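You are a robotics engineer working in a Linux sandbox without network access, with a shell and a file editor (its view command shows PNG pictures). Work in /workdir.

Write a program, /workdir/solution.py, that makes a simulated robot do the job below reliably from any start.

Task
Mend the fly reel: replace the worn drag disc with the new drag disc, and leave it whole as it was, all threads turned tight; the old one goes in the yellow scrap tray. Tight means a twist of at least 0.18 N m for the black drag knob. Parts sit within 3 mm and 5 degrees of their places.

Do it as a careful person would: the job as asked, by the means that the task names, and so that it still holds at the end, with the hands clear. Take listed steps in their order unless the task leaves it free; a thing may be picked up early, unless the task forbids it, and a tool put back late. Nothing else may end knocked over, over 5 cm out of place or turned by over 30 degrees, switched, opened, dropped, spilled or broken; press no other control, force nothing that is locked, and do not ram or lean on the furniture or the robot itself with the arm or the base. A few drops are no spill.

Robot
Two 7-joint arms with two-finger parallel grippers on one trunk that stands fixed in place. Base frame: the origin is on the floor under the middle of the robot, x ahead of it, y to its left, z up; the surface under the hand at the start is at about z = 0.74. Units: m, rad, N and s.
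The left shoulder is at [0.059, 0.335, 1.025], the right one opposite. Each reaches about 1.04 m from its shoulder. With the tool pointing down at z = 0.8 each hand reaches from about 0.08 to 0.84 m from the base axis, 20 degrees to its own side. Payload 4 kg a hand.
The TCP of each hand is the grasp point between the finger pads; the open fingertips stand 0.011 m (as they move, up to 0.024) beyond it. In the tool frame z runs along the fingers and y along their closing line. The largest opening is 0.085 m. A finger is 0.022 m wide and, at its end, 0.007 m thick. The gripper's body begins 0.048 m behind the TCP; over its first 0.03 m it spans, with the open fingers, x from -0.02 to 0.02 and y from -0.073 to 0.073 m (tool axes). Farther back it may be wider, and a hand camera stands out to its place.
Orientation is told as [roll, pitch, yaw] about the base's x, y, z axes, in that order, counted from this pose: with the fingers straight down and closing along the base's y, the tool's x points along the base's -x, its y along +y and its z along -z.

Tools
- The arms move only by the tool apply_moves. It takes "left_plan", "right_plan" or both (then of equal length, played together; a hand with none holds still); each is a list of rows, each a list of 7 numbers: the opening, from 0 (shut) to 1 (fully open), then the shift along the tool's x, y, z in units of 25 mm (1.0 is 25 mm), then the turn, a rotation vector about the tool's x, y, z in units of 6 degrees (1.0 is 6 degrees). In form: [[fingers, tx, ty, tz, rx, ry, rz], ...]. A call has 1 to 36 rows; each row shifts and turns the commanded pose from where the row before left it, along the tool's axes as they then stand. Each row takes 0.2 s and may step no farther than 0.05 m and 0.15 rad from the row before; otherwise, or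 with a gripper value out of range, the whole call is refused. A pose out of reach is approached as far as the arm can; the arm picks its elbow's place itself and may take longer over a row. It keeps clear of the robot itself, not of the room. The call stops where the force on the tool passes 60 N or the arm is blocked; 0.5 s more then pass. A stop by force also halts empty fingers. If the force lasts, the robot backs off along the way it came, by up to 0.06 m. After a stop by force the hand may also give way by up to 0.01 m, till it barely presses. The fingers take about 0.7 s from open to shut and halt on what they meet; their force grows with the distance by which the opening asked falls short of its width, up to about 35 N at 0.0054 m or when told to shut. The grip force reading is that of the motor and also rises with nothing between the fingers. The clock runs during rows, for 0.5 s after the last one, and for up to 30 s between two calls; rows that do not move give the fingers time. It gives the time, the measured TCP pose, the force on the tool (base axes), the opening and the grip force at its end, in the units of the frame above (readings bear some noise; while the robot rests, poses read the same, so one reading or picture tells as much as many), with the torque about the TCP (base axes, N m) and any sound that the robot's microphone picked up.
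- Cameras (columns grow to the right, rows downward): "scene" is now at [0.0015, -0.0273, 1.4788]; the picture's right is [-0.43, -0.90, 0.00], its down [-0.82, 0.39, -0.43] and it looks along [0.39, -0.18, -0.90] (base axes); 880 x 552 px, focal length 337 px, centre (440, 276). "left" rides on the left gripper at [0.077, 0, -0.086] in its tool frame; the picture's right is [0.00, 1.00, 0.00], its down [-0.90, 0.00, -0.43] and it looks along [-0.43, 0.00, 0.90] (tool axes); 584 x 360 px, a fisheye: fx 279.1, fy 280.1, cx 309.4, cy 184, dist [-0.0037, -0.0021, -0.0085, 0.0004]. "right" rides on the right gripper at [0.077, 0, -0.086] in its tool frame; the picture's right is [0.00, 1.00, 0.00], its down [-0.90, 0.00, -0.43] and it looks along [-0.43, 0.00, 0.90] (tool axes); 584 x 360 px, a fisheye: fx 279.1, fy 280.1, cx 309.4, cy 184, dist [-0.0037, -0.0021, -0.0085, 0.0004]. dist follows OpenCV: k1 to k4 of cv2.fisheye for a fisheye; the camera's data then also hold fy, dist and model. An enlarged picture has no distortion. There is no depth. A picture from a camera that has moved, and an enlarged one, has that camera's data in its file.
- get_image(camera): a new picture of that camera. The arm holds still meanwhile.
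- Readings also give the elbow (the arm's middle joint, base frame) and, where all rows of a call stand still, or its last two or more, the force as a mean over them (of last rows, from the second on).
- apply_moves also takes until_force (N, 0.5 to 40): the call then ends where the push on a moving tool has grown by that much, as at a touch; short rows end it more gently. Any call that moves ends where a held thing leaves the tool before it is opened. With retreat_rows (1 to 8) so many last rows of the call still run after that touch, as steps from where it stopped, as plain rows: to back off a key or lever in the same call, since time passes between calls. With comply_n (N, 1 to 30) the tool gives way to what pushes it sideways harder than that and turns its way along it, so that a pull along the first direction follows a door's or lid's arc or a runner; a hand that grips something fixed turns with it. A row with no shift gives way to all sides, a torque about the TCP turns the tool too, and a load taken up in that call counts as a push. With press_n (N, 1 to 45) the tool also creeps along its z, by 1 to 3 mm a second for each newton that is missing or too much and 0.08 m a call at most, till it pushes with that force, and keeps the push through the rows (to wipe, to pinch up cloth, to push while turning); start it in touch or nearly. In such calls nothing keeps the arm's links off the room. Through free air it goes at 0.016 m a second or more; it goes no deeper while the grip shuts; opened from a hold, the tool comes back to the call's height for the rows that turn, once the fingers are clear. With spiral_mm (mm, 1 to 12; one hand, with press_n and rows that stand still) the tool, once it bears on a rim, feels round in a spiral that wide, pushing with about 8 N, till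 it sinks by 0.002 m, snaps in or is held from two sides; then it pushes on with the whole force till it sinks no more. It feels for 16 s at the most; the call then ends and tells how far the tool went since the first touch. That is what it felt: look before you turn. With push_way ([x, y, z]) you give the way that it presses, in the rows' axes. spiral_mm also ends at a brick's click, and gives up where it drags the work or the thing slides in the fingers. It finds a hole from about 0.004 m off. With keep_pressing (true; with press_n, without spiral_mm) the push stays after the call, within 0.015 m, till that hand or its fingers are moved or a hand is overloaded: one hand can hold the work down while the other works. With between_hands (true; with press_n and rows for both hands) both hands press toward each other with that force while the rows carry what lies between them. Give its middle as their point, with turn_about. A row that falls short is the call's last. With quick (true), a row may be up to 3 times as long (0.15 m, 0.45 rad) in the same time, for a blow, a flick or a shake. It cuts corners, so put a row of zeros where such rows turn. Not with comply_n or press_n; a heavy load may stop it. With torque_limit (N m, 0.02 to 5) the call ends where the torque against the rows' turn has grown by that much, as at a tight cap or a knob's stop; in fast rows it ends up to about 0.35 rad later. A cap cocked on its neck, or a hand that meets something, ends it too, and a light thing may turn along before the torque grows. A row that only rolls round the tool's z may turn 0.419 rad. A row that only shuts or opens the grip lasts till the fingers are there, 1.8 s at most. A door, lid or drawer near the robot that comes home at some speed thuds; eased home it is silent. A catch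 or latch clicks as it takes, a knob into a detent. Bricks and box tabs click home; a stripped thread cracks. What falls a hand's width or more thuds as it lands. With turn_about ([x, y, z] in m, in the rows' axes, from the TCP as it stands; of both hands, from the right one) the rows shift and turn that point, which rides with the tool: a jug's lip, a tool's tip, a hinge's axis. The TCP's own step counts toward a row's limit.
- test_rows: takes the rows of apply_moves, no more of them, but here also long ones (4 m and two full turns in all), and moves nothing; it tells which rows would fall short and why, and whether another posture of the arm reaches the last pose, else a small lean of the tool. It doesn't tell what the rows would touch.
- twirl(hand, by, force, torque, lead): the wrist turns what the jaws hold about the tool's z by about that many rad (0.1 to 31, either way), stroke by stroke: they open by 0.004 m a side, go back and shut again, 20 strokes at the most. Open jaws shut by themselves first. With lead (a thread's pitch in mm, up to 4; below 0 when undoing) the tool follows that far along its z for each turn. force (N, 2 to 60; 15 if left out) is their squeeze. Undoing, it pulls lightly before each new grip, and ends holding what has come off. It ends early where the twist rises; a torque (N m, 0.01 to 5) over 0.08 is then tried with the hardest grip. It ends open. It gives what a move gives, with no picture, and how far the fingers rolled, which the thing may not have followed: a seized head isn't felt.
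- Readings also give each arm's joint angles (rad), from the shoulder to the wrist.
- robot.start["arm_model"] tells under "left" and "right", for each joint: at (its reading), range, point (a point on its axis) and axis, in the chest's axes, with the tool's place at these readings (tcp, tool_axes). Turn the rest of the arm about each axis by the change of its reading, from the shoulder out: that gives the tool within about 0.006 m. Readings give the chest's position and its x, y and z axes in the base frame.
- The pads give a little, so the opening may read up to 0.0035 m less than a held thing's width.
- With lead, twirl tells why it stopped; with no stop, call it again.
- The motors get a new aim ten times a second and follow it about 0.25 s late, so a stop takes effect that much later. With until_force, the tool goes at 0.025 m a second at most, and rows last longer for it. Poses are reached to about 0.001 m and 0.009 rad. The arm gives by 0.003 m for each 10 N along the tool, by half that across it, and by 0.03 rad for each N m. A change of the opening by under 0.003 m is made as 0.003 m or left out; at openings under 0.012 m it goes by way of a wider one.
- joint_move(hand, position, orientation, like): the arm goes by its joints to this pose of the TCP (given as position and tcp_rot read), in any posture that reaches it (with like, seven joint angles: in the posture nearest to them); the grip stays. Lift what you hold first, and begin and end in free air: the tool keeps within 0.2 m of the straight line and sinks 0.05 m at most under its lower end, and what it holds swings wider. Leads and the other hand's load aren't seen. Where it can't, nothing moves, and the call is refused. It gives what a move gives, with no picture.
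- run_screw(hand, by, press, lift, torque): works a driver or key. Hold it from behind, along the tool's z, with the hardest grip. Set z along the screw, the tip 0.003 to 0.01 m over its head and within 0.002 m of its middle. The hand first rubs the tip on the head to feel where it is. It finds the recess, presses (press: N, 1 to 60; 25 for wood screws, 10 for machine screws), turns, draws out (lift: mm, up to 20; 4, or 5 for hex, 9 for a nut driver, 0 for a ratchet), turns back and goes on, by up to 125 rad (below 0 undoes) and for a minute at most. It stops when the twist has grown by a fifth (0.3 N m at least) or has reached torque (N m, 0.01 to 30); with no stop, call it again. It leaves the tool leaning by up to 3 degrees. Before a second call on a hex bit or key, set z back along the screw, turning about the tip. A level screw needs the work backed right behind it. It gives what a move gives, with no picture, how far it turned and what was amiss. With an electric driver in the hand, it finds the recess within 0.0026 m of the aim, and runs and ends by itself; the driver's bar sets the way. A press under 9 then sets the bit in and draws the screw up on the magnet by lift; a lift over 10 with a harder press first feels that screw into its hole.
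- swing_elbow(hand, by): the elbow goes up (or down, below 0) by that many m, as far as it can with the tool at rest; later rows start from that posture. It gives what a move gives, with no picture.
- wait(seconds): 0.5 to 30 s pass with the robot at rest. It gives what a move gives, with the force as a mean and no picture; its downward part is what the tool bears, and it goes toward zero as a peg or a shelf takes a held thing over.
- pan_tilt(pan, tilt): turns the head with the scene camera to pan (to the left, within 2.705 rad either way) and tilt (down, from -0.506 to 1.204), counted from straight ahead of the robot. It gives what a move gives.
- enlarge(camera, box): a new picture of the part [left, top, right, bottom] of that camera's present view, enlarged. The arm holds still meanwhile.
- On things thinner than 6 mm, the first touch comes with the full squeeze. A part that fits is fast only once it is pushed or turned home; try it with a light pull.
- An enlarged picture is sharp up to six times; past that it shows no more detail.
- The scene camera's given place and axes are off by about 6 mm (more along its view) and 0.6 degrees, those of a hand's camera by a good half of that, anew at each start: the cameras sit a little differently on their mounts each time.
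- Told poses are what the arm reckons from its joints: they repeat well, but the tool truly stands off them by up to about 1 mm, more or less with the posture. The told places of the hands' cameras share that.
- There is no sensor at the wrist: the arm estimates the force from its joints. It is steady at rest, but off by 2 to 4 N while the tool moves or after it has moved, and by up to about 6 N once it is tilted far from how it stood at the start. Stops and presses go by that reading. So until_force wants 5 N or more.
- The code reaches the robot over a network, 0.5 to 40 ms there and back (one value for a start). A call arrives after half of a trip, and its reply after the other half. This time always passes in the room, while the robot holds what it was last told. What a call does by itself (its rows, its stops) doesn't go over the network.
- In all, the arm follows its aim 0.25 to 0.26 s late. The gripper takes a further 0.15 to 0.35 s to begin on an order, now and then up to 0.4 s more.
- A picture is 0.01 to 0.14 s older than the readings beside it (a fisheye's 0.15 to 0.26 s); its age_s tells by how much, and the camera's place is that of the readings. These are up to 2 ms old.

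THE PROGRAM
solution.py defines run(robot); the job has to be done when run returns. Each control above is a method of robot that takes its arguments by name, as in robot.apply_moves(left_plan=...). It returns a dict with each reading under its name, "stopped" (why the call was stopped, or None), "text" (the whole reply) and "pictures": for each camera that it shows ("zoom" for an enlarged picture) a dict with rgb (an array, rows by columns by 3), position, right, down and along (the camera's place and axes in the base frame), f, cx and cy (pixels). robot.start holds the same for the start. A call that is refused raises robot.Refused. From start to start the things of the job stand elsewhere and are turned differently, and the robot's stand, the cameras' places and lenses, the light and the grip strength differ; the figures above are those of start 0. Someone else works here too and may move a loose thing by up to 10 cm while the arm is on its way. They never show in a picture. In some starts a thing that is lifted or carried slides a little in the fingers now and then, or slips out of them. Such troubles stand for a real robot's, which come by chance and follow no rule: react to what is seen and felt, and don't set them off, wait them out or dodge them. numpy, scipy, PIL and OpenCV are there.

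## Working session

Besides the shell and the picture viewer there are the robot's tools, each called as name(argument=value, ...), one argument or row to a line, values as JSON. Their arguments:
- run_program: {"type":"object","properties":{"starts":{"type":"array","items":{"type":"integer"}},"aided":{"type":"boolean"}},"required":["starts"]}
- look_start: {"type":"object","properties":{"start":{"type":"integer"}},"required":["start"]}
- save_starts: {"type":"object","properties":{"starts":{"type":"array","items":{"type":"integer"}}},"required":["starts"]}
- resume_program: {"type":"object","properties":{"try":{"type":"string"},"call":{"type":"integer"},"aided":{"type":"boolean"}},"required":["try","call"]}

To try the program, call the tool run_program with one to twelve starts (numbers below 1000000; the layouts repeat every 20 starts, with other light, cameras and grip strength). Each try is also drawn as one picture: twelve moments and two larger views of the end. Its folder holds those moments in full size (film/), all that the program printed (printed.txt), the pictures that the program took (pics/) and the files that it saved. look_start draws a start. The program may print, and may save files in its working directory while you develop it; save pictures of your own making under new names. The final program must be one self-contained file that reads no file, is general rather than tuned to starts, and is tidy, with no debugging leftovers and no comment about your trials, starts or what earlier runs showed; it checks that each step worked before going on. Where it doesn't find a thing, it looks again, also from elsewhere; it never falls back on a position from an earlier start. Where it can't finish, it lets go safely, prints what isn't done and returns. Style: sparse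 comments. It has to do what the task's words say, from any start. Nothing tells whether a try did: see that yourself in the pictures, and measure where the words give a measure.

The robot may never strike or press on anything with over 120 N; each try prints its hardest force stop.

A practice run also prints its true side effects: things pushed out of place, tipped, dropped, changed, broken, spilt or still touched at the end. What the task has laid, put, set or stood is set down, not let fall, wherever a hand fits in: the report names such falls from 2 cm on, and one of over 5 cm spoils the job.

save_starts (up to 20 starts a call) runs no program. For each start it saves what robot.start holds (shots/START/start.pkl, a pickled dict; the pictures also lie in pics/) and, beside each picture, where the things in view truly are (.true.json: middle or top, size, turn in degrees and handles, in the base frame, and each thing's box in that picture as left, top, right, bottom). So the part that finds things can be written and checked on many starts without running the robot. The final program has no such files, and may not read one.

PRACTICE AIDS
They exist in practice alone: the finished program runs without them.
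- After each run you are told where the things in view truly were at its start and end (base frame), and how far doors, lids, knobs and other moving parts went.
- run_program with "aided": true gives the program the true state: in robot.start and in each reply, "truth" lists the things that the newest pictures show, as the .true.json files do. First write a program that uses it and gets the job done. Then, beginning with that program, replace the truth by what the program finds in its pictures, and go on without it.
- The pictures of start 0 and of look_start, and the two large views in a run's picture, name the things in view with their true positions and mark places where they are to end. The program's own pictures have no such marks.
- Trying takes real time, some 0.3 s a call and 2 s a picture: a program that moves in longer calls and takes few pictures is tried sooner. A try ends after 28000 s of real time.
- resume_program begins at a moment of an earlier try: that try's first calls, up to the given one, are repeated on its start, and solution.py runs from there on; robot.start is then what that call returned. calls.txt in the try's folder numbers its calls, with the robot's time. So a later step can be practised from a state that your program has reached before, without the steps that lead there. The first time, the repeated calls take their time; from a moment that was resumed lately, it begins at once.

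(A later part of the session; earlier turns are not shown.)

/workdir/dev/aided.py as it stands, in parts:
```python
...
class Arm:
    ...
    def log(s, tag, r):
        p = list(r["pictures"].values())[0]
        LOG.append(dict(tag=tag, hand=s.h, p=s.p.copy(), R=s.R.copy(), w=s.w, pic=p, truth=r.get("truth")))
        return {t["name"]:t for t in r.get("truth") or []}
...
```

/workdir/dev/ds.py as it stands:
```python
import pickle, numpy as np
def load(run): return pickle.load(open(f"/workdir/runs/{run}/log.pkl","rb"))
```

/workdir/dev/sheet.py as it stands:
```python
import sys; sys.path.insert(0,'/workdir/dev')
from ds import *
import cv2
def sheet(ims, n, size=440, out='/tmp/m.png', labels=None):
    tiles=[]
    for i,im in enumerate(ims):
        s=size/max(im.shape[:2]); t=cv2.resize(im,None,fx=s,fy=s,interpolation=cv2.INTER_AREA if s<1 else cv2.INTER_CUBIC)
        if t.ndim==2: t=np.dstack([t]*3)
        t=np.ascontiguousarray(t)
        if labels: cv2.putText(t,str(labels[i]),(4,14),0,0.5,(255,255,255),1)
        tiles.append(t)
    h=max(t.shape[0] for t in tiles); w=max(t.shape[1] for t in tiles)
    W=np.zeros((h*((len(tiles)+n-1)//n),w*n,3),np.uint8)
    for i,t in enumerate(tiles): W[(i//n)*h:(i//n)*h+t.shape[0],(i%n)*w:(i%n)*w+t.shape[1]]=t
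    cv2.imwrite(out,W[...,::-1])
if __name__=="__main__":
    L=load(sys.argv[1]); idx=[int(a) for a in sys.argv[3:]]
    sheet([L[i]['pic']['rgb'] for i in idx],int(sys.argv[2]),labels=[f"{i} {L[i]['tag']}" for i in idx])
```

View /tmp/m1.png

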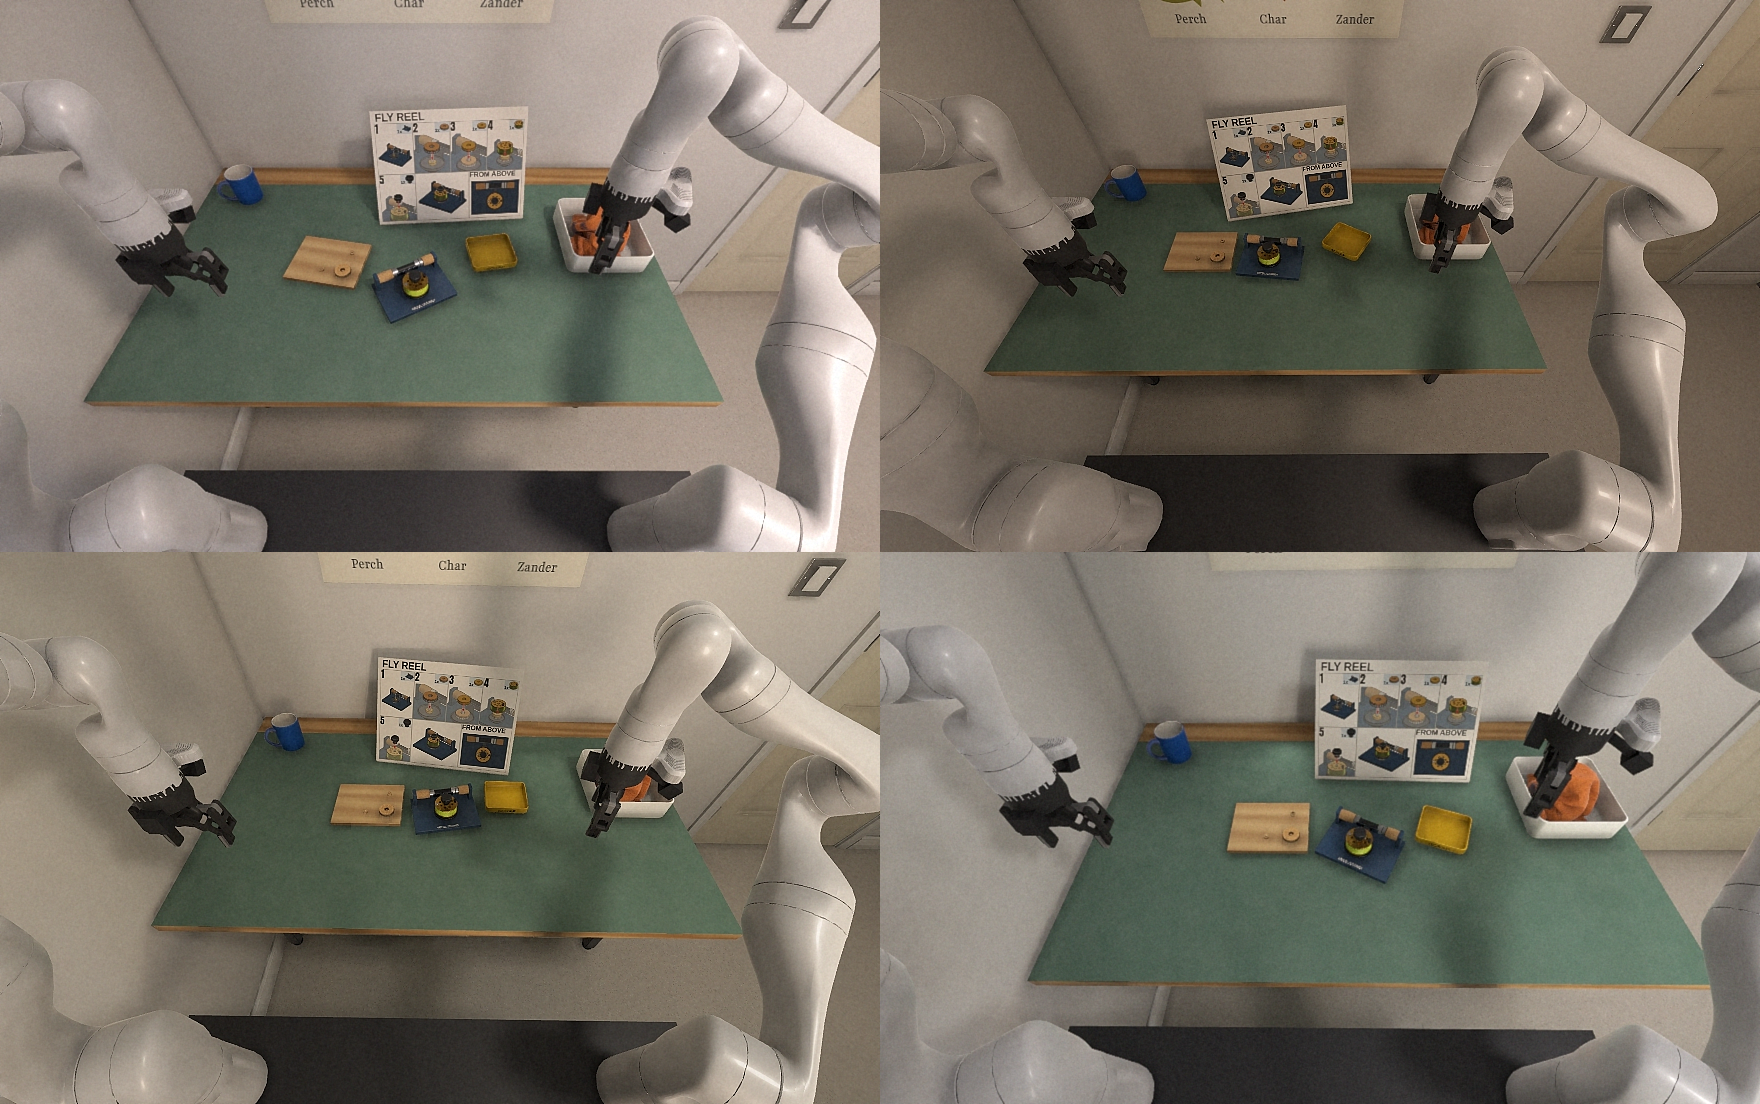

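View /tmp/m.png

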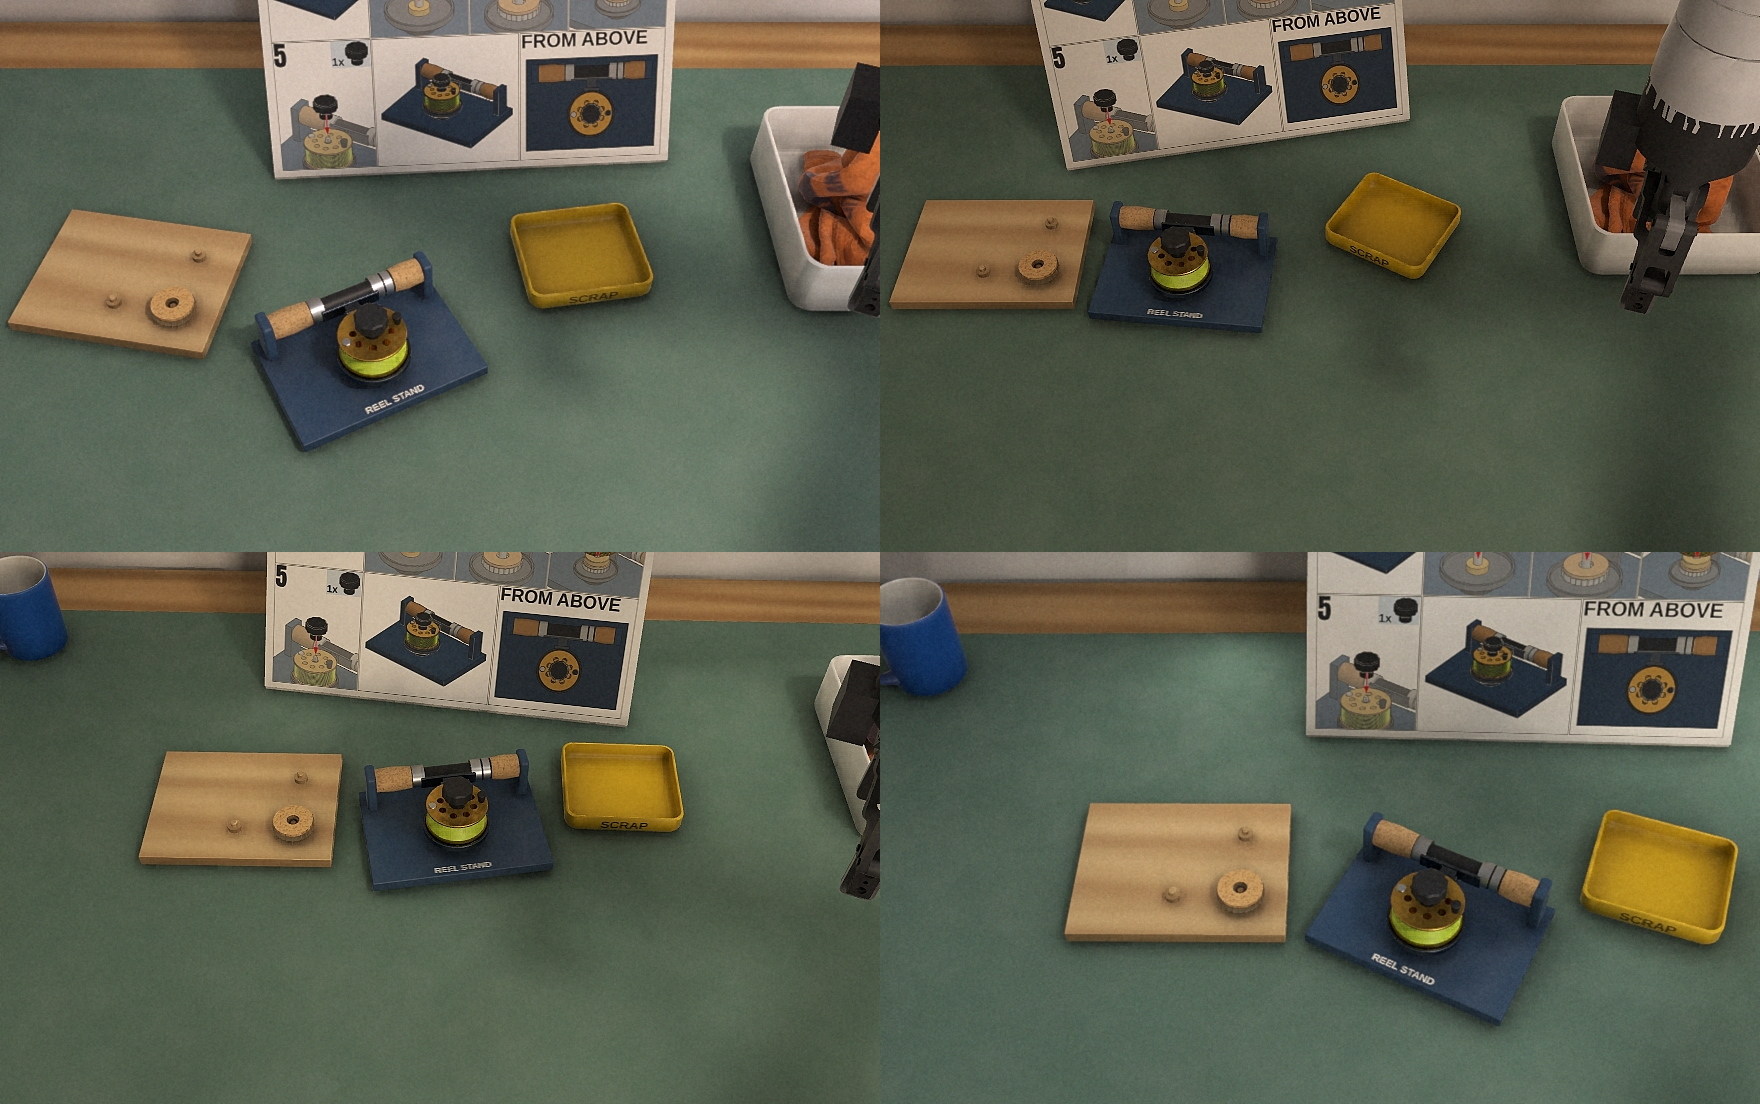

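```bash
cd /workdir && python3 - <<'E'
import sys; sys.path.insert(0,'/workdir/dev')
from sheet import *
np.set_printoptions(precision=3,suppress=True)
def back(p,u,v,z):
    d=p['along']+p['right']*(u-p['cx'])/p['f']+p['down']*(v-p['cy'])/p['f']
    return p['position']+d*(z-p['position'][2])/d[2]
pts={"010_start1":[(85,401),(720,403),(222,170)],"010_start2":[(985-880,371),(1546-880,370),(1105-880,170)],"010_start4":[(153,926-552),(741,935-552),(262,718-552)],"010_start6":[(1029-880,980-552),(1745-880,985-552),(1143-880,724-552)]}
for r,P in pts.items():
    p=load(r)[0]['pic']; print(r,p['f'],[back(p,*q,z) for q,z in zip(P,(0.74,0.74,0.77))])
E
grep -c . runs/010_start6/calls.txt; head -5 runs/010_start6/calls.txt | cut -c1-200; grep -h "twirl" runs/010_start[12]/printed.txt runs/009_start0/printed.txt | cut -c1-170
python3 - <<'E'
import pickle,numpy as np
s=pickle.load(open('/workdir/shots/0/start.pkl','rb'))
print(s.keys())
for j in s['arm_model']['left']['joints'] if 'joints' in s['arm_model']['left'] else s['arm_model']['left'].items(): print(j)
E
```

```text
010_start1 369.8 [array([0.293, 0.73 , 0.74 ]), array([ 0.291, -0.573,  0.74 ]), array([1.035, 0.707, 0.77 ])]
010_start2 337.3 [array([0.337, 0.783, 0.74 ]), array([ 0.342, -0.528,  0.74 ]), array([1.09 , 0.787, 0.77 ])]
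010_start4 356.3 [array([0.346, 0.637, 0.74 ]), array([ 0.323, -0.658,  0.74 ]), array([1.083, 0.611, 0.77 ])]
010_start6 383.1 [array([0.253, 0.557, 0.74 ]), array([ 0.241, -0.808,  0.74 ]), array([1.01 , 0.544, 0.77 ])]
218
1 1.1 s pan_tilt
2 1.9 s apply_moves
3 7.0 s apply_moves
4 7.7 s apply_moves
5 10.0 s apply_moves
twirl left t 94.5 p [0.5565 0.0544 0.8409] rot [-0.019, 0.007, -0.378] w 0.0439 F [-1.1 -0.5  0.1] Mz -0.11 q3,7 [ 0.567 -2.911]  {'fingers rolled': -11.694, 'strokes': 5
twirl left t 166.7 p [0.5562 0.0546 0.8435] rot [-0.005, 0.008, -0.379] w 0.0439 F [-1.3 -0.7  0.1] Mz -0.03 q3,7 [ 0.654 -2.88 ]  {'fingers rolled': -12.566, 'strokes': 
twirl left t 238.4 p [0.5567 0.054  0.8458] rot [-0.002, -0.002, -0.382] w 0.0439 F [-1.5 -0.3  0.3] Mz 0.0 q3,7 [ 0.681 -2.868]  {'fingers rolled': -12.566, 'strokes': 5
twirl left t 258.7 p [0.5559 0.0545 0.851 ] rot [0.0, -0.005, -0.382] w 0.0292 F [-0.8  0.7 -0.2] Mz -0.19 q3,7 [ 0.686 -2.866] it has come off its thread and is still he
twirl left t 482.2 p [0.5565 0.0538 0.8439] rot [0.005, 0.0, 0.047] w 0.0439 F [-0.2  0.5  0.1] Mz -0.07 q3,7 [-0.686  2.18 ]  {'fingers rolled': 13.003, 'strokes': 5}
twirl left t 543.6 p [0.557  0.0539 0.8422] rot [-0.002, 0.007, -0.38] w 0.0439 F [-0.9  0.8  0.2] Mz -0.06 q3,7 [-0.787  2.56 ]  {'fingers rolled': 13.003, 'strokes': 5}
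twirl left t 614.3 p [0.5566 0.0541 0.8398] rot [-0.005, 0.0, 1.03] w 0.0436 F [-1.3 -0.4 -1. ] Mz -0.05 q3,7 [-0.457  1.326] the twist at the wrist rose to the torque as
twirl left t 103.9 p [0.6583 0.1389 0.843 ] rot [-0.018, 0.002, -0.279] w 0.044 F [-0.4  1.7  0.2] Mz 0.07 q3,7 [ 0.717 -2.812]  {'fingers rolled': -12.409, 'strokes': 6}
twirl left t 176.4 p [0.6586 0.1386 0.8455] rot [-0.001, -0.002, -0.276] w 0.044 F [-1.   1.3  1.5] Mz -0.04 q3,7 [ 0.653 -2.857]  {'fingers rolled': -12.566, 'strokes': 
twirl left t 247.9 p [0.6588 0.1385 0.8464] rot [0.007, -0.009, -0.276] w 0.044 F [-0.4  1.7  1. ] Mz -0.05 q3,7 [ 0.641 -2.866]  {'fingers rolled': -12.566, 'strokes': 5
twirl left t 267.9 p [0.658  0.1387 0.8505] rot [0.003, -0.002, -0.276] w 0.0292 F [-1.2  2.5  0.8] Mz -0.16 q3,7 [ 0.637 -2.869] it has come off its thread and is still 
twirl left t 517.3 p [0.658  0.139  0.8411] rot [0.007, 0.012, 2.594] w 0.044 F [-0.5  1.3  0.3] Mz -0.01 q3,7 [-0.061  0.22 ]  {'fingers rolled': 13.003, 'strokes': 6}
twirl left t 579.6 p [0.6581 0.1387 0.8404] rot [0.002, 0.0, 2.155] w 0.044 F [-1.   1.5 -0.1] Mz -0.04 q3,7 [-0.152  0.604]  {'fingers rolled': 13.003, 'strokes': 6}
twirl left t 648.4 p [0.6582 0.1386 0.8392] rot [0.005, 0.009, 2.255] w 0.0436 F [-2.1  1.2 -0.5] Mz -0.06 q3,7 [-0.134  0.518] the twist at the wrist rose to the torque 
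dict_keys(['stopped', 'text', 'clock', 'left_position', 'left_tcp_rot', 'left_wrist_force', 'left_moment', 'left_width', 'left_grip_force', 'left_joint angles', 'left_elbow', 'right_position', 'right_tcp_rot', 'right_wrist_force', 'right_moment', 'right_width', 'right_grip_force', 'right_joint angles', 'right_elbow', 'chest position', 'chest axes', 'head pan, tilt', 'pictures', 'arm_model'])
('at', [-0.1412, 0.33423, -0.43389, 1.54793, 0.14469, 1.29154, 2.83057])
('range', [[-3.05433, 3.05433], [-2.19911, 2.19911], [-3.05433, 3.05433], [0.03491, 2.53073], [-3.05433, 3.05433], [-2.04204, 2.04204], [-3.05433, 3.05433]])
('point', [[0.06, 0.33, -0.1284], [0.0592, 0.3353, 0.0], [0.1267, 0.3513, 0.1987], [0.1933, 0.355, 0.3984], [0.3823, 0.2875, 0.3417], [0.4792, 0.2562, 0.3125], [0.4791, 0.2561, 0.145]])
('axis', [[0.0, 0.0, -1.0], [-0.1407, 0.9901, 0.0], [0.3248, 0.0462, 0.9447], [0.2655, 0.9542, -0.1379], [0.915, -0.2945, -0.2759], [0.3065, 0.9519, 0.0007], [0.0, 0.0007, -1.0]])
('slides', [False, False, False, False, False, False, False])
('tcp', [0.4791, 0.2562, 0.003])
('tool_axes', [[-1.0, 0.0006, 0.0], [0.0006, 1.0, 0.0007], [0.0, 0.0007, -1.0]])
```

```bash
cd /workdir && python3 - <<'E'
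import re
for r in ("010_start1","010_start6"):
    out=[]
    for l in open(f"runs/{r}/printed.txt"):
        m=re.search(r"^(go|twirl).*? (left|right) t ([\d.]+) p \[([^\]]*)\].*q3,7 \[([^\]]*)\]",l) or re.search(r"^(twirl) (left|right) t ([\d.]+) p \[([^\]]*)\].*q3,7 \[([^\]]*)\]",l)
        if m and m[2]=="left":
            p=[float(x) for x in m[4].split()]; q=[float(x) for x in m[5].split()]
            out.append(f"{float(m[3]):.0f}({p[0]:.2f},{p[1]:.2f}){q[0]:.1f}/{q[1]:.1f}")
    print(r," ".join(out[::2]))
E
```

```text
010_start1 2(0.42,0.19)-1.1/2.4 13(0.54,0.04)-0.3/-1.2 21(0.55,0.07)-0.7/0.1 25(0.54,0.04)-0.3/-1.2 30(0.56,0.05)-0.3/-1.2 33(0.56,0.05)-0.3/-1.2 95(0.56,0.05)0.6/-2.9 167(0.56,0.05)0.7/-2.9 239(0.56,0.05)0.7/-2.9 259(0.56,0.05)0.7/-2.9 265(0.40,0.07)0.1/-1.1 269(0.40,0.07)0.1/-1.1 272(0.56,0.05)0.1/-0.9 277(0.56,0.05)0.1/-0.9 279(0.44,-0.01)0.1/-1.1 283(0.44,-0.01)0.1/-1.1 287(0.56,0.05)0.1/-0.9 292(0.56,0.05)0.1/-0.9 294(0.48,-0.08)0.1/-1.2 299(0.48,-0.08)0.1/-1.2 302(0.56,0.05)0.1/-0.9 307(0.56,0.05)0.1/-0.9 310(0.46,-0.14)0.0/-0.8 314(0.46,-0.14)0.0/-0.8 320(0.40,0.42)0.2/0.3 361(0.62,0.24)0.2/-0.5 367(0.62,0.25)0.3/-0.5 370(0.55,0.05)0.3/-0.8 375(0.56,0.05)0.2/-0.8 382(0.46,-0.10)0.3/-1.2 385(0.48,-0.08)0.2/-1.1 390(0.53,0.04)0.2/-0.9 391(0.56,0.05)0.2/-0.8 398(0.56,0.05)0.2/-0.9 401(0.44,-0.01)0.2/-1.1 406(0.44,-0.01)0.2/-1.1 409(0.56,0.06)0.2/-0.9 415(0.56,0.05)0.2/-0.9 420(0.38,0.05)0.2/-1.1 423(0.40,0.07)0.2/-1.0 427(0.53,0.04)0.2/-0.9 429(0.56,0.05)0.2/-0.9 482(0.56,0.05)-0.7/2.2 544(0.56,0.05)-0.8/2.6 614(0.56,0.05)-0.5/1.3 619(0.53,0.04)0.2/-0.9 624(0.40,0.42)0.2/0.3
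010_start6 2(0.51,0.18)-1.1/2.4 14(0.51,-0.06)-0.5/-0.5 22(0.54,-0.05)-0.8/0.9 25(0.51,-0.06)-0.5/-0.5 31(0.54,-0.07)-0.5/-0.4 34(0.54,-0.07)-0.4/-0.4 110(0.54,-0.07)-0.1/-0.7 186(0.54,-0.07)0.1/-1.0 259(0.54,-0.07)0.2/-1.4 262(0.46,0.07)-0.1/-0.2 266(0.46,0.07)-0.1/-0.2 270(0.54,-0.07)-0.1/-0.3 275(0.54,-0.07)-0.1/-0.3 277(0.42,-0.01)-0.1/-0.4 282(0.42,-0.01)-0.1/-0.3 286(0.54,-0.07)-0.1/-0.3 290(0.54,-0.07)-0.1/-0.3 293(0.38,-0.08)-0.1/-0.5 297(0.38,-0.08)-0.1/-0.5 301(0.54,-0.07)-0.1/-0.3 306(0.54,-0.07)-0.1/-0.3 310(0.45,-0.24)-1.0/-1.2 320(0.44,-0.25)-1.1/-1.3 325(0.41,0.25)-1.5/-1.1 369(0.58,0.09)-1.2/-0.7 374(0.58,0.09)-1.3/-0.6 376(0.54,-0.07)-1.2/-0.7 382(0.54,-0.07)-1.2/-0.8 387(0.35,-0.07)-1.3/-1.2 390(0.38,-0.08)-1.2/-1.3 394(0.51,-0.05)-1.2/-0.8 396(0.54,-0.07)-1.2/-0.8 402(0.54,-0.07)-1.2/-0.7 406(0.42,-0.01)-1.2/-1.1 412(0.42,-0.01)-1.3/-1.1 414(0.54,-0.07)-1.2/-0.7 420(0.54,-0.07)-1.2/-0.8 425(0.43,0.08)-1.3/-1.0 428(0.46,0.07)-1.2/-1.0 433(0.51,-0.06)-1.2/-0.8 434(0.54,-0.07)-1.2/-0.7 498(0.54,-0.07)-0.3/0.1 560(0.54,-0.07)-0.3/0.5 631(0.54,-0.07)-0.2/0.5 634(0.52,-0.06)-0.0/-0.2 639(0.40,0.42)0.2/0.3
```

```bash
cd /workdir && cat > dev/v0.py <<'E'
import numpy as np, cv2, sys
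sys.path.insert(0,'/workdir/dev')
from scipy.optimize import minimize
from scipy.spatial.transform import Rotation as Rot
from sheet import *
np.set_printoptions(precision=4,suppress=True,linewidth=200)
UP=np.array([0,0,1.])
NAME = dict(knob="black drag knob", spool="gold reel spool", plate="brass pressure plate", worn="worn drag disc", new="new drag disc", tray="yellow scrap tray", frame="fly reel frame")
H = dict(knob=.024, spool=.025, plate=.008, worn=.009, new=.009)
def tr(e,k):
    for t in e['truth'] or []:
        if t['name']==NAME[k]: return t
def foot(t): return np.array([*t["centre"][:2], t["foot_top_z"][0]])
class View:
    def __init__(s,pic,shift=0):
        s.pic=pic; s.rgb=pic['rgb']; s.eye=np.array(pic['position'])+shift
        s.axes=np.array([pic['right'],pic['down'],pic['along']])
    def project(s,X):
        p=s.pic; c=(X-s.eye)@s.axes.T
        if p.get('model')=='fisheye':
            r=np.hypot(c[...,0],c[...,1])+1e-9; t=np.arctan2(r,c[...,2])
            k=t*np.polyval([*p['dist'][::-1],1],t*t)/r
        else: k=1/c[...,2]
        return np.stack([p['cx']+p['f']*c[...,0]*k,p['cy']+p.get('fy',p['f'])*c[...,1]*k],-1).astype(np.float32)
    def sample(s,im,X):
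        uv=s.project(X); return cv2.remap(im,uv,None,cv2.INTER_LINEAR)
    def flat(s,c,half,res,R=np.eye(3)):
        g=np.arange(-half,half+res/2,res)
        X=c+(-g)[:,None,None]*R[:,0]+(-g)[None,:,None]*R[:,1]
        return s.sample(s.rgb,X)
    def tensor(s,sig):
        L=cv2.GaussianBlur(np.log(s.rgb.astype(np.float32)+20),(0,0),sig)
        gx,gy=cv2.Sobel(L,-1,1,0)*sig/8,cv2.Sobel(L,-1,0,1)*sig/8
        return np.dstack([(gx*gx).sum(2),(gx*gy).sum(2),(gy*gy).sum(2)])
def ring(r,z,n=72,a0=0,a1=2*np.pi,c=(0,0)):
    a=np.linspace(a0,a1,n,endpoint=False)
    P=np.c_[c[0]+r*np.cos(a),c[1]+r*np.sin(a),np.full(n,z)]
    return np.stack([P,P+1e-3*np.c_[-np.sin(a),np.cos(a),0*a]])
def support(v,J,X,s0=0.03):
    uv=v.project(X); t=uv[1]-uv[0]; t/=np.linalg.norm(t,axis=-1,keepdims=True)
    j=cv2.remap(J,uv[0].reshape(-1,uv.shape[-2],2),None,cv2.INTER_LINEAR).reshape(*t.shape[:-1],3)
    e=np.sqrt(np.maximum(j[...,0]*t[...,1]**2-2*j[...,1]*t[...,0]*t[...,1]+j[...,2]*t[...,0]**2,0))
    return e/(e+s0)
def fitc(v,M,p0,win=0.006):
    J=v.tensor(3)
    g=np.arange(-win,win+1e-6,0.0005); G=np.stack(np.meshgrid(g,g,[-0.004,-0.002,0,0.002,0.004]),-1).reshape(-1,3)+p0
    sc=support(v,J,M[:,None]+G[None,:,None]).mean(-1); p=G[sc.argmax()]
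    for sig in (3,1.3):
        J=v.tensor(sig)
        r=minimize(lambda x:-support(v,J,M+p+x*1e-3).mean(),np.zeros(3),method='Nelder-Mead',options=dict(initial_simplex=np.r_[np.zeros((1,3)),0.3*np.eye(3)],xatol=0.01,fatol=1e-5))
        p=p+r.x*1e-3
    return p,-r.fun
def draw(v,X,im=None):
    im=v.rgb.copy() if im is None else im
    for u in v.project(X): cv2.circle(im,(int(u[0]*16),int(u[1]*16)),14,(255,0,255),-1,cv2.LINE_AA,4)
    return im
E
python3 - <<'E'
import sys; sys.path.insert(0,'dev')
from v0 import *
R={'spool':0.03,'plate':0.0175,'worn':0.02,'new':0.02}
ims=[];lab=[]
for run in ("010_start1","010_start2","010_start6"):
    for i,e in enumerate(load(run)):
        tag=e['tag'].split()
        k='spool' if tag[0]=='calib' else tag[-1]
        if tag[0] not in('near','calib','held','seated') or k not in R or e['hand']!='left' or not tr(e,k): continue
        v=View(e['pic']); p0=foot(tr(e,k))+H[k]*UP
        p,sc=fitc(v,ring(R[k],0),p0)
        print(run[-1],i,e['tag'].ljust(14),np.round(e['R'].T@(p-p0)*1e3,1),round(sc,2))
        if run[-1]=='1' and tag[0] in('near','held') and len(ims)<12: ims.append(draw(v,ring(R[k],0)[0]+p)); lab.append(i)
sheet(ims,4,labels=lab)
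E
```

```text
1 3 near spool     [-2.4 -0.4  1.8] 0.89
1 4 calib          [-2.4 -4.2  1.5] 0.86
1 5 calib          [-2.6 -0.3  0.4] 0.88
1 6 calib          [-4.7 -3.   0.8] 0.91
1 12 near spool     [-2.7 -0.7  1.5] 0.88
1 13 held spool     [-2.9 -1.6  0.1] 0.83
1 14 held spool     [-3.2 -1.9 -0.5] 0.83
1 16 near plate     [ 0.5 -0.7 -7.4] 0.91
1 17 held plate     [-2.4 -1.7 -2.2] 0.92
1 18 held plate     [-2.1 -1.5 -1.9] 0.92
1 20 near worn      [-0.3 -4.7 -3.7] 0.8
1 21 held worn      [-4.6 -1.4  0. ] 0.83
1 22 held worn      [ 0.5 -0.7 -3.7] 0.8
1 42 near new       [-3.1  1.5  2.7] 0.79
1 43 held new       [-3.8 -1.7  0.6] 0.81
1 45 held new       [-3.9 -1.8 -0.1] 0.82
1 46 seated new     [-5.1 -1.6  1.2] 0.9
1 48 near plate     [-4.  -1.  -2.3] 0.93
1 49 held plate     [-2.  -2.2 -2.1] 0.92
1 51 held plate     [-2.  -1.2 -1.7] 0.86
1 52 seated plate   [-2.9 -2.4 -6.4] 0.94
1 54 near spool     [-5.2 -1.9  3. ] 0.91
1 55 held spool     [-2.7 -1.6  0.1] 0.81
1 57 held spool     [-2.9 -1.  -0.2] 0.84
1 58 seated spool   [-4.6 -2.7 -1.5] 0.9
2 3 near spool     [ 5.5  2.6 -4.3] 0.87
2 4 calib          [ 6.8  3.2 -5.3] 0.85
2 5 calib          [ 6.2  3.8 -4.1] 0.85
2 6 calib          [ 5.2  2.4 -6. ] 0.9
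2 12 near spool     [ 7.8  4.1 -5.2] 0.88
2 13 held spool     [ 5.2  1.9 -5.4] 0.84
2 14 held spool     [ 4.9  2.8 -5.3] 0.85
2 16 near plate     [  8.    3.3 -11.6] 0.76
2 17 held plate     [ 3.6  2.  -4. ] 0.53
2 18 held plate     [ 3.7  2.2 -4.1] 0.52
2 20 near worn      [ 6.3  3.4 -5.1] 0.8
2 21 held worn      [-5.6  4.5  5.6] 0.69
2 26 near worn      [ 0.6  3.5 -1.8] 0.61
2 27 held worn      [-1.7  2.   2.3] 0.62
2 28 held worn      [-2.4  3.8  3.8] 0.67
2 48 near new       [ 8.8  3.3 -4. ] 0.81
2 49 held new       [ 5.6  2.1 -5.8] 0.77
2 51 held new       [ 6.2  2.8 -5.9] 0.76
2 52 seated new     [ 5.4  2.  -7.6] 0.92
2 54 near plate     [  7.1   1.9 -12.4] 0.82
2 55 held plate     [ 7.8  2.2 -7.9] 0.89
2 57 held plate     [ 7.3  2.3 -8.2] 0.84
2 58 seated plate   [  8.9   1.5 -15.9] 0.89
2 60 near spool     [ 3.7  2.9 -5. ] 0.83
2 61 held spool     [ 5.3  2.  -4.8] 0.86
2 63 held spool     [ 5.9  1.9 -5.1] 0.85
2 64 seated spool   [ 5.4  2.6 -7. ] 0.82
6 3 near spool     [ 2.1 -0.9 -4.3] 0.87
6 4 calib          [ 3.4 -0.4 -3.6] 0.86
6 5 calib          [ 1.8  0.5 -4.9] 0.89
6 6 calib          [ 1.2 -0.3 -2.6] 0.91
6 12 near spool     [ 2.5 -0.6 -3.9] 0.88
6 13 held spool     [ 1.  -0.4 -4.5] 0.84
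6 14 held spool     [ 1.4 -0.6 -4. ] 0.84
6 16 near plate     [  4.6  -0.3 -12.4] 0.91
6 17 held plate     [ 2.7 -0.4 -6.4] 0.89
6 18 held plate     [ 3.5 -0.4 -6.6] 0.89
6 20 near worn      [1.2 0.3 4.2] 0.66
6 21 held worn      [-7.2 -1.1  3.8] 0.69
6 22 held worn      [ 1.7 -1.  -4.5] 0.82
6 44 near new       [ 1.4 -0.9 -3.7] 0.84
6 45 held new       [ 1.2 -0.4 -4.8] 0.8
6 47 held new       [ 1.4 -0.6 -4.1] 0.8
6 48 seated new     [ 1.3 -0.7 -3.7] 0.91
6 50 near plate     [  4.5  -1.  -15. ] 0.87
6 51 held plate     [ 3.5 -0.5 -7.3] 0.89
6 53 held plate     [ 3.1 -1.1 -6.6] 0.85
6 54 seated plate   [ 4.5 -0.6 -9.5] 0.85
6 56 near spool     [ 1.6 -0.6 -4.5] 0.85
6 57 held spool     [ 0.7 -0.4 -3.3] 0.84
6 59 held spool     [ 0.8 -0.4 -4. ] 0.85
6 60 seated spool   [ 1.2 -0.8 -3.1] 0.88
```

View /tmp/m.png

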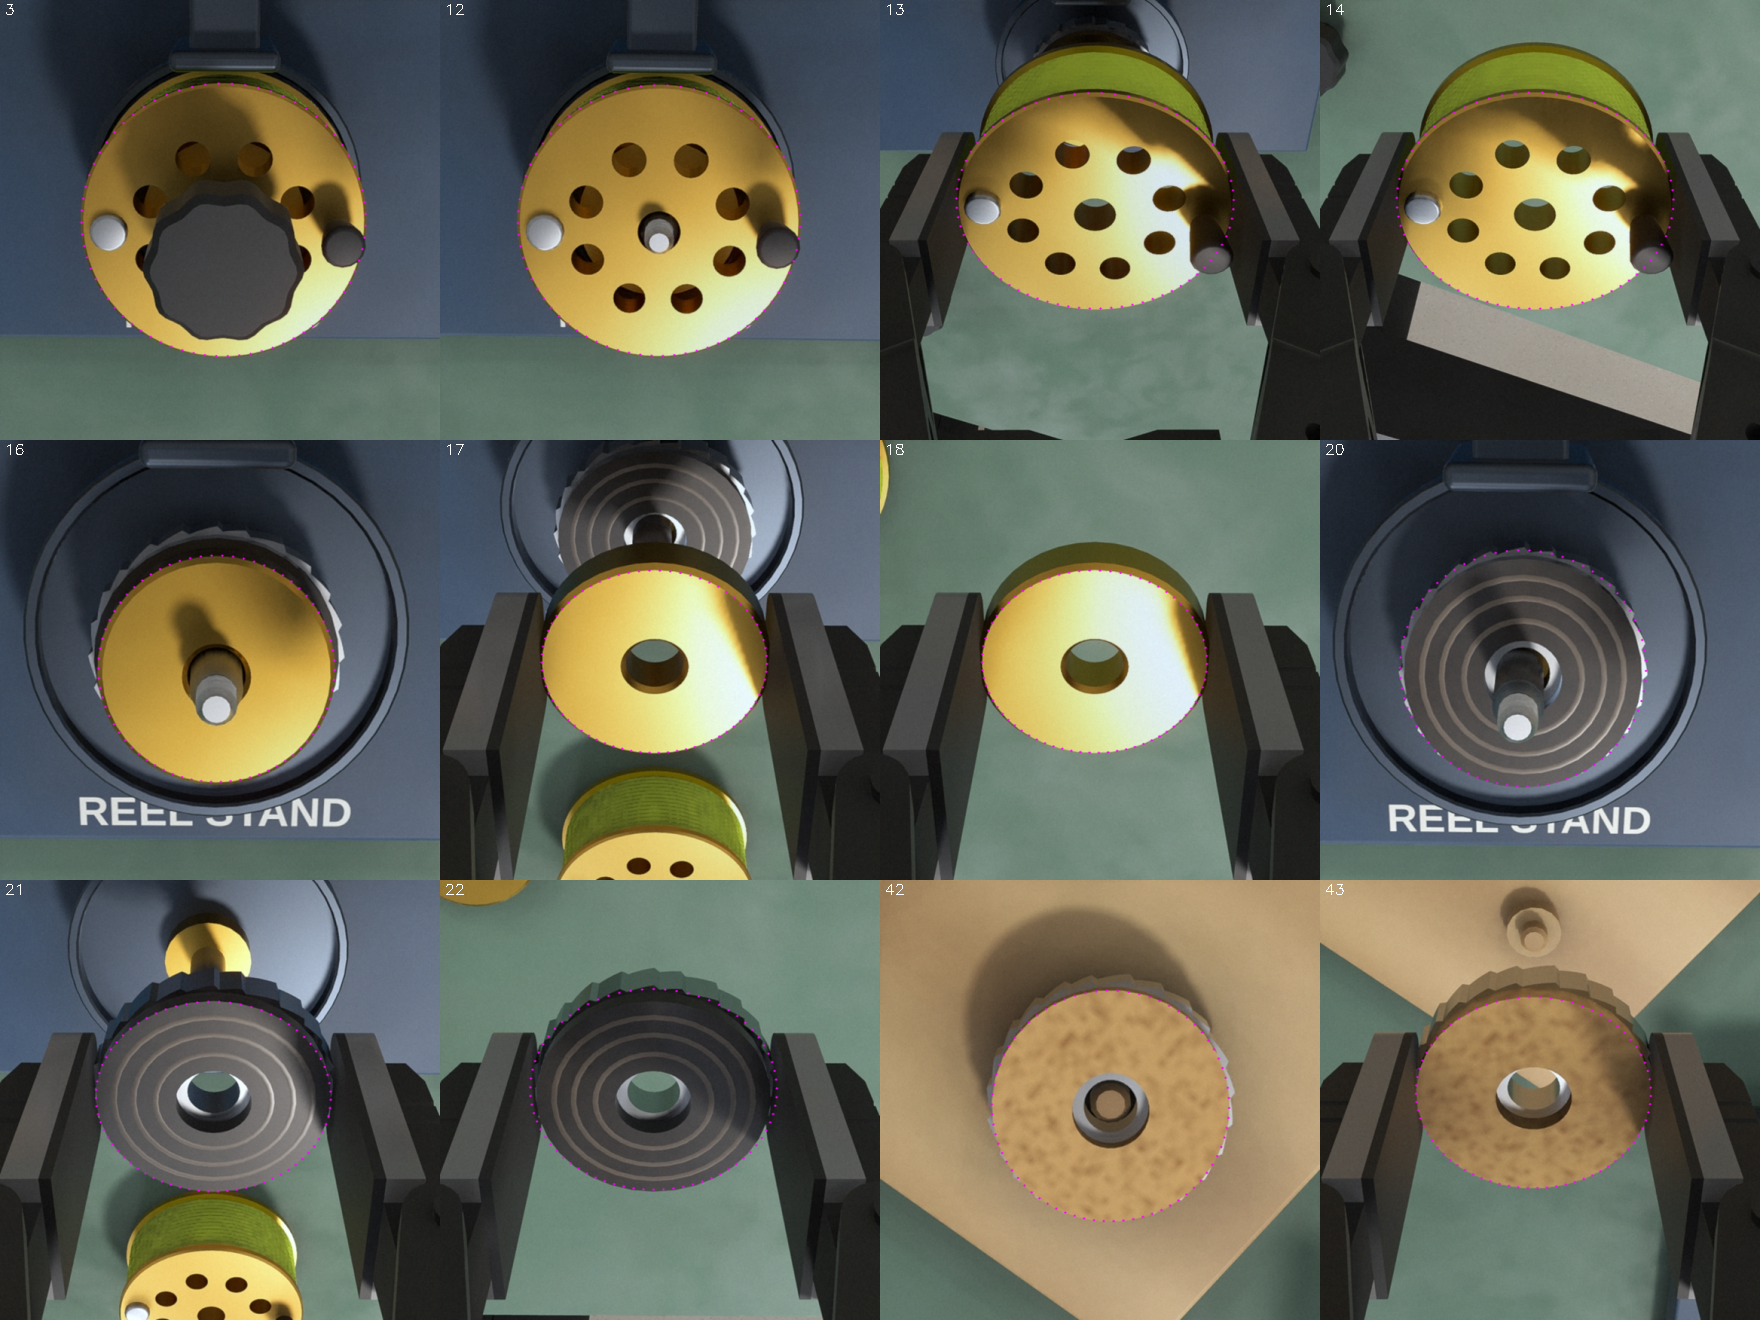

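```bash
cd /workdir && python3 - <<'E'
import sys; sys.path.insert(0,'dev')
from v0 import *
ims=[]
def polar(v,p,R,rmax):
    a=np.linspace(0,2*np.pi,720); r=np.arange(0,rmax,0.00005)
    X=p+r[:,None,None]*(np.cos(a)[None,:,None]*R[:,0]+np.sin(a)[None,:,None]*R[:,1])
    im=v.sample(v.rgb,X); im=np.clip(im*(200/np.percentile(im,97)),0,255).astype(np.uint8)
    for k in range(0,int(rmax*1000),1):
        cv2.line(im,(0,k*20),(14 if k%5 else 30,k*20),(255,255,255),1); cv2.line(im,(353,k*20),(367,k*20),(255,255,255),1)
        if k%2==0: cv2.putText(im,str(k),(32,k*20+4),0,0.4,(255,255,255),1)
    return im
L=load("010_start1");L6=load("010_start6")
for e,k,r,rm in ((L[18],'plate',0.0175,0.026),(L[21],'worn',0.02,0.026),(L[45],'new',0.02,0.026),(L6[44],'new',0.02,0.026)):
    v=View(e['pic']); p,sc=fitc(v,ring(r,0),foot(tr(e,k))+H[k]*UP)
    ims.append(polar(v,p,e['R'],rm)); print(k,e['R'].T@(v.eye-p))
sheet(ims,2,size=880)
E
```

```text
plate [ 0.0785  0.0015 -0.1012]
worn [ 0.0798  0.0014 -0.1017]
new [ 0.0793  0.0013 -0.1017]
new [ 0.0495  0.     -0.1765]
```

View /tmp/m.png

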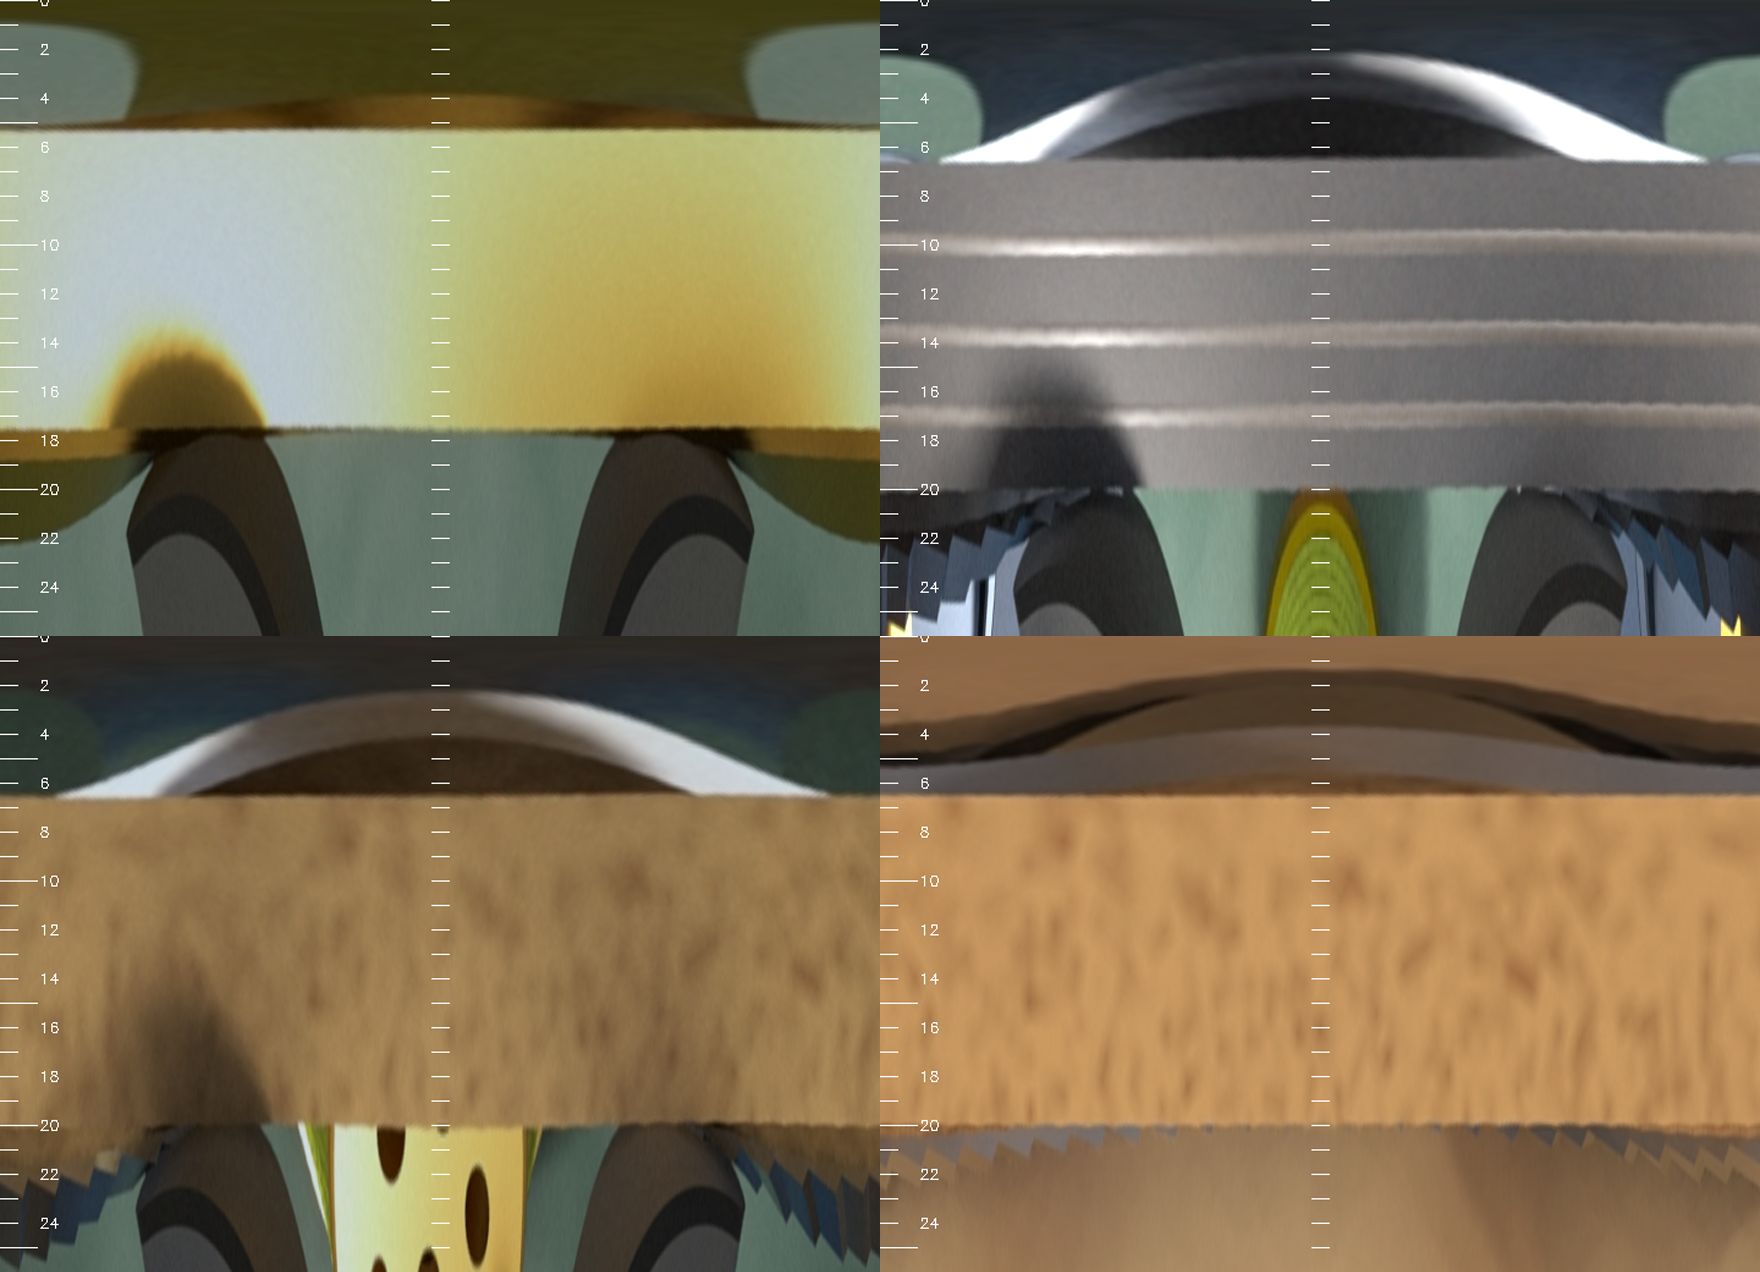

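```bash
cd /workdir && cat >> dev/v0.py <<'E'
def polar(v,p,R,rmax,res=0.00005,r0=0):
    a=np.linspace(0,2*np.pi,720); r=np.arange(r0,rmax,res)
    X=p+r[:,None,None]*(np.cos(a)[None,:,None]*R[:,0]+np.sin(a)[None,:,None]*R[:,1])
    im=v.sample(v.rgb,X); im=np.clip(255*(im/np.percentile(im,99))**0.7,0,255).astype(np.uint8)
    for k in range(int(r0*1000),int(rmax*1000),1):
        y=int(round((k*0.001-r0)/res))
        cv2.line(im,(0,y),(14 if k%5 else 30,y),(255,255,255),1); cv2.line(im,(353,y),(367,y),(255,255,255),1)
        if k%2==0: cv2.putText(im,str(k),(32,y+4),0,0.4,(255,255,255),1)
    return im
E
python3 - <<'E'
import sys; sys.path.insert(0,'dev')
from v0 import *
ims=[]
L=load("010_start1");L6=load("010_start6")
for e,k,r,rm in ((L[14],'spool',0.030,0.038),(L6[12],'spool',0.03,0.038)):
    v=View(e['pic']); p,sc=fitc(v,ring(r,0),foot(tr(e,k))+H[k]*UP)
    ims.append(polar(v,p,e['R'],rm,0.00007)); print(k,e['R'].T@(v.eye-p))
e=L[44]; v=View(e['pic']); p,sc=fitc(v,ring(0.01,0),np.array([0.557,0.054,0.777])); print(e['R'].T@(p-[0.557,0.054,0.777]),e['R'].T@(v.eye-p))
ims.append(polar(v,p,e['R'],0.038,0.00007))
e=L[8]; v=View(e['pic']); p,sc=fitc(v,ring(0.03,0),np.array([0.557,0.054,0.802])); p=p+0.024*UP; print(e['R'].T@(v.eye-p))
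ims.append(polar(v,p,e['R'],0.022,0.00004))
sheet(ims,2,size=880)
E
```

```text
spool [ 0.079   0.0014 -0.0872]
spool [ 0.0486  0.0008 -0.1571]
[-0.0059 -0.0007  0.0015] [ 0.0468 -0.0013 -0.1633]
[ 0.0543  0.0033 -0.1642]
```

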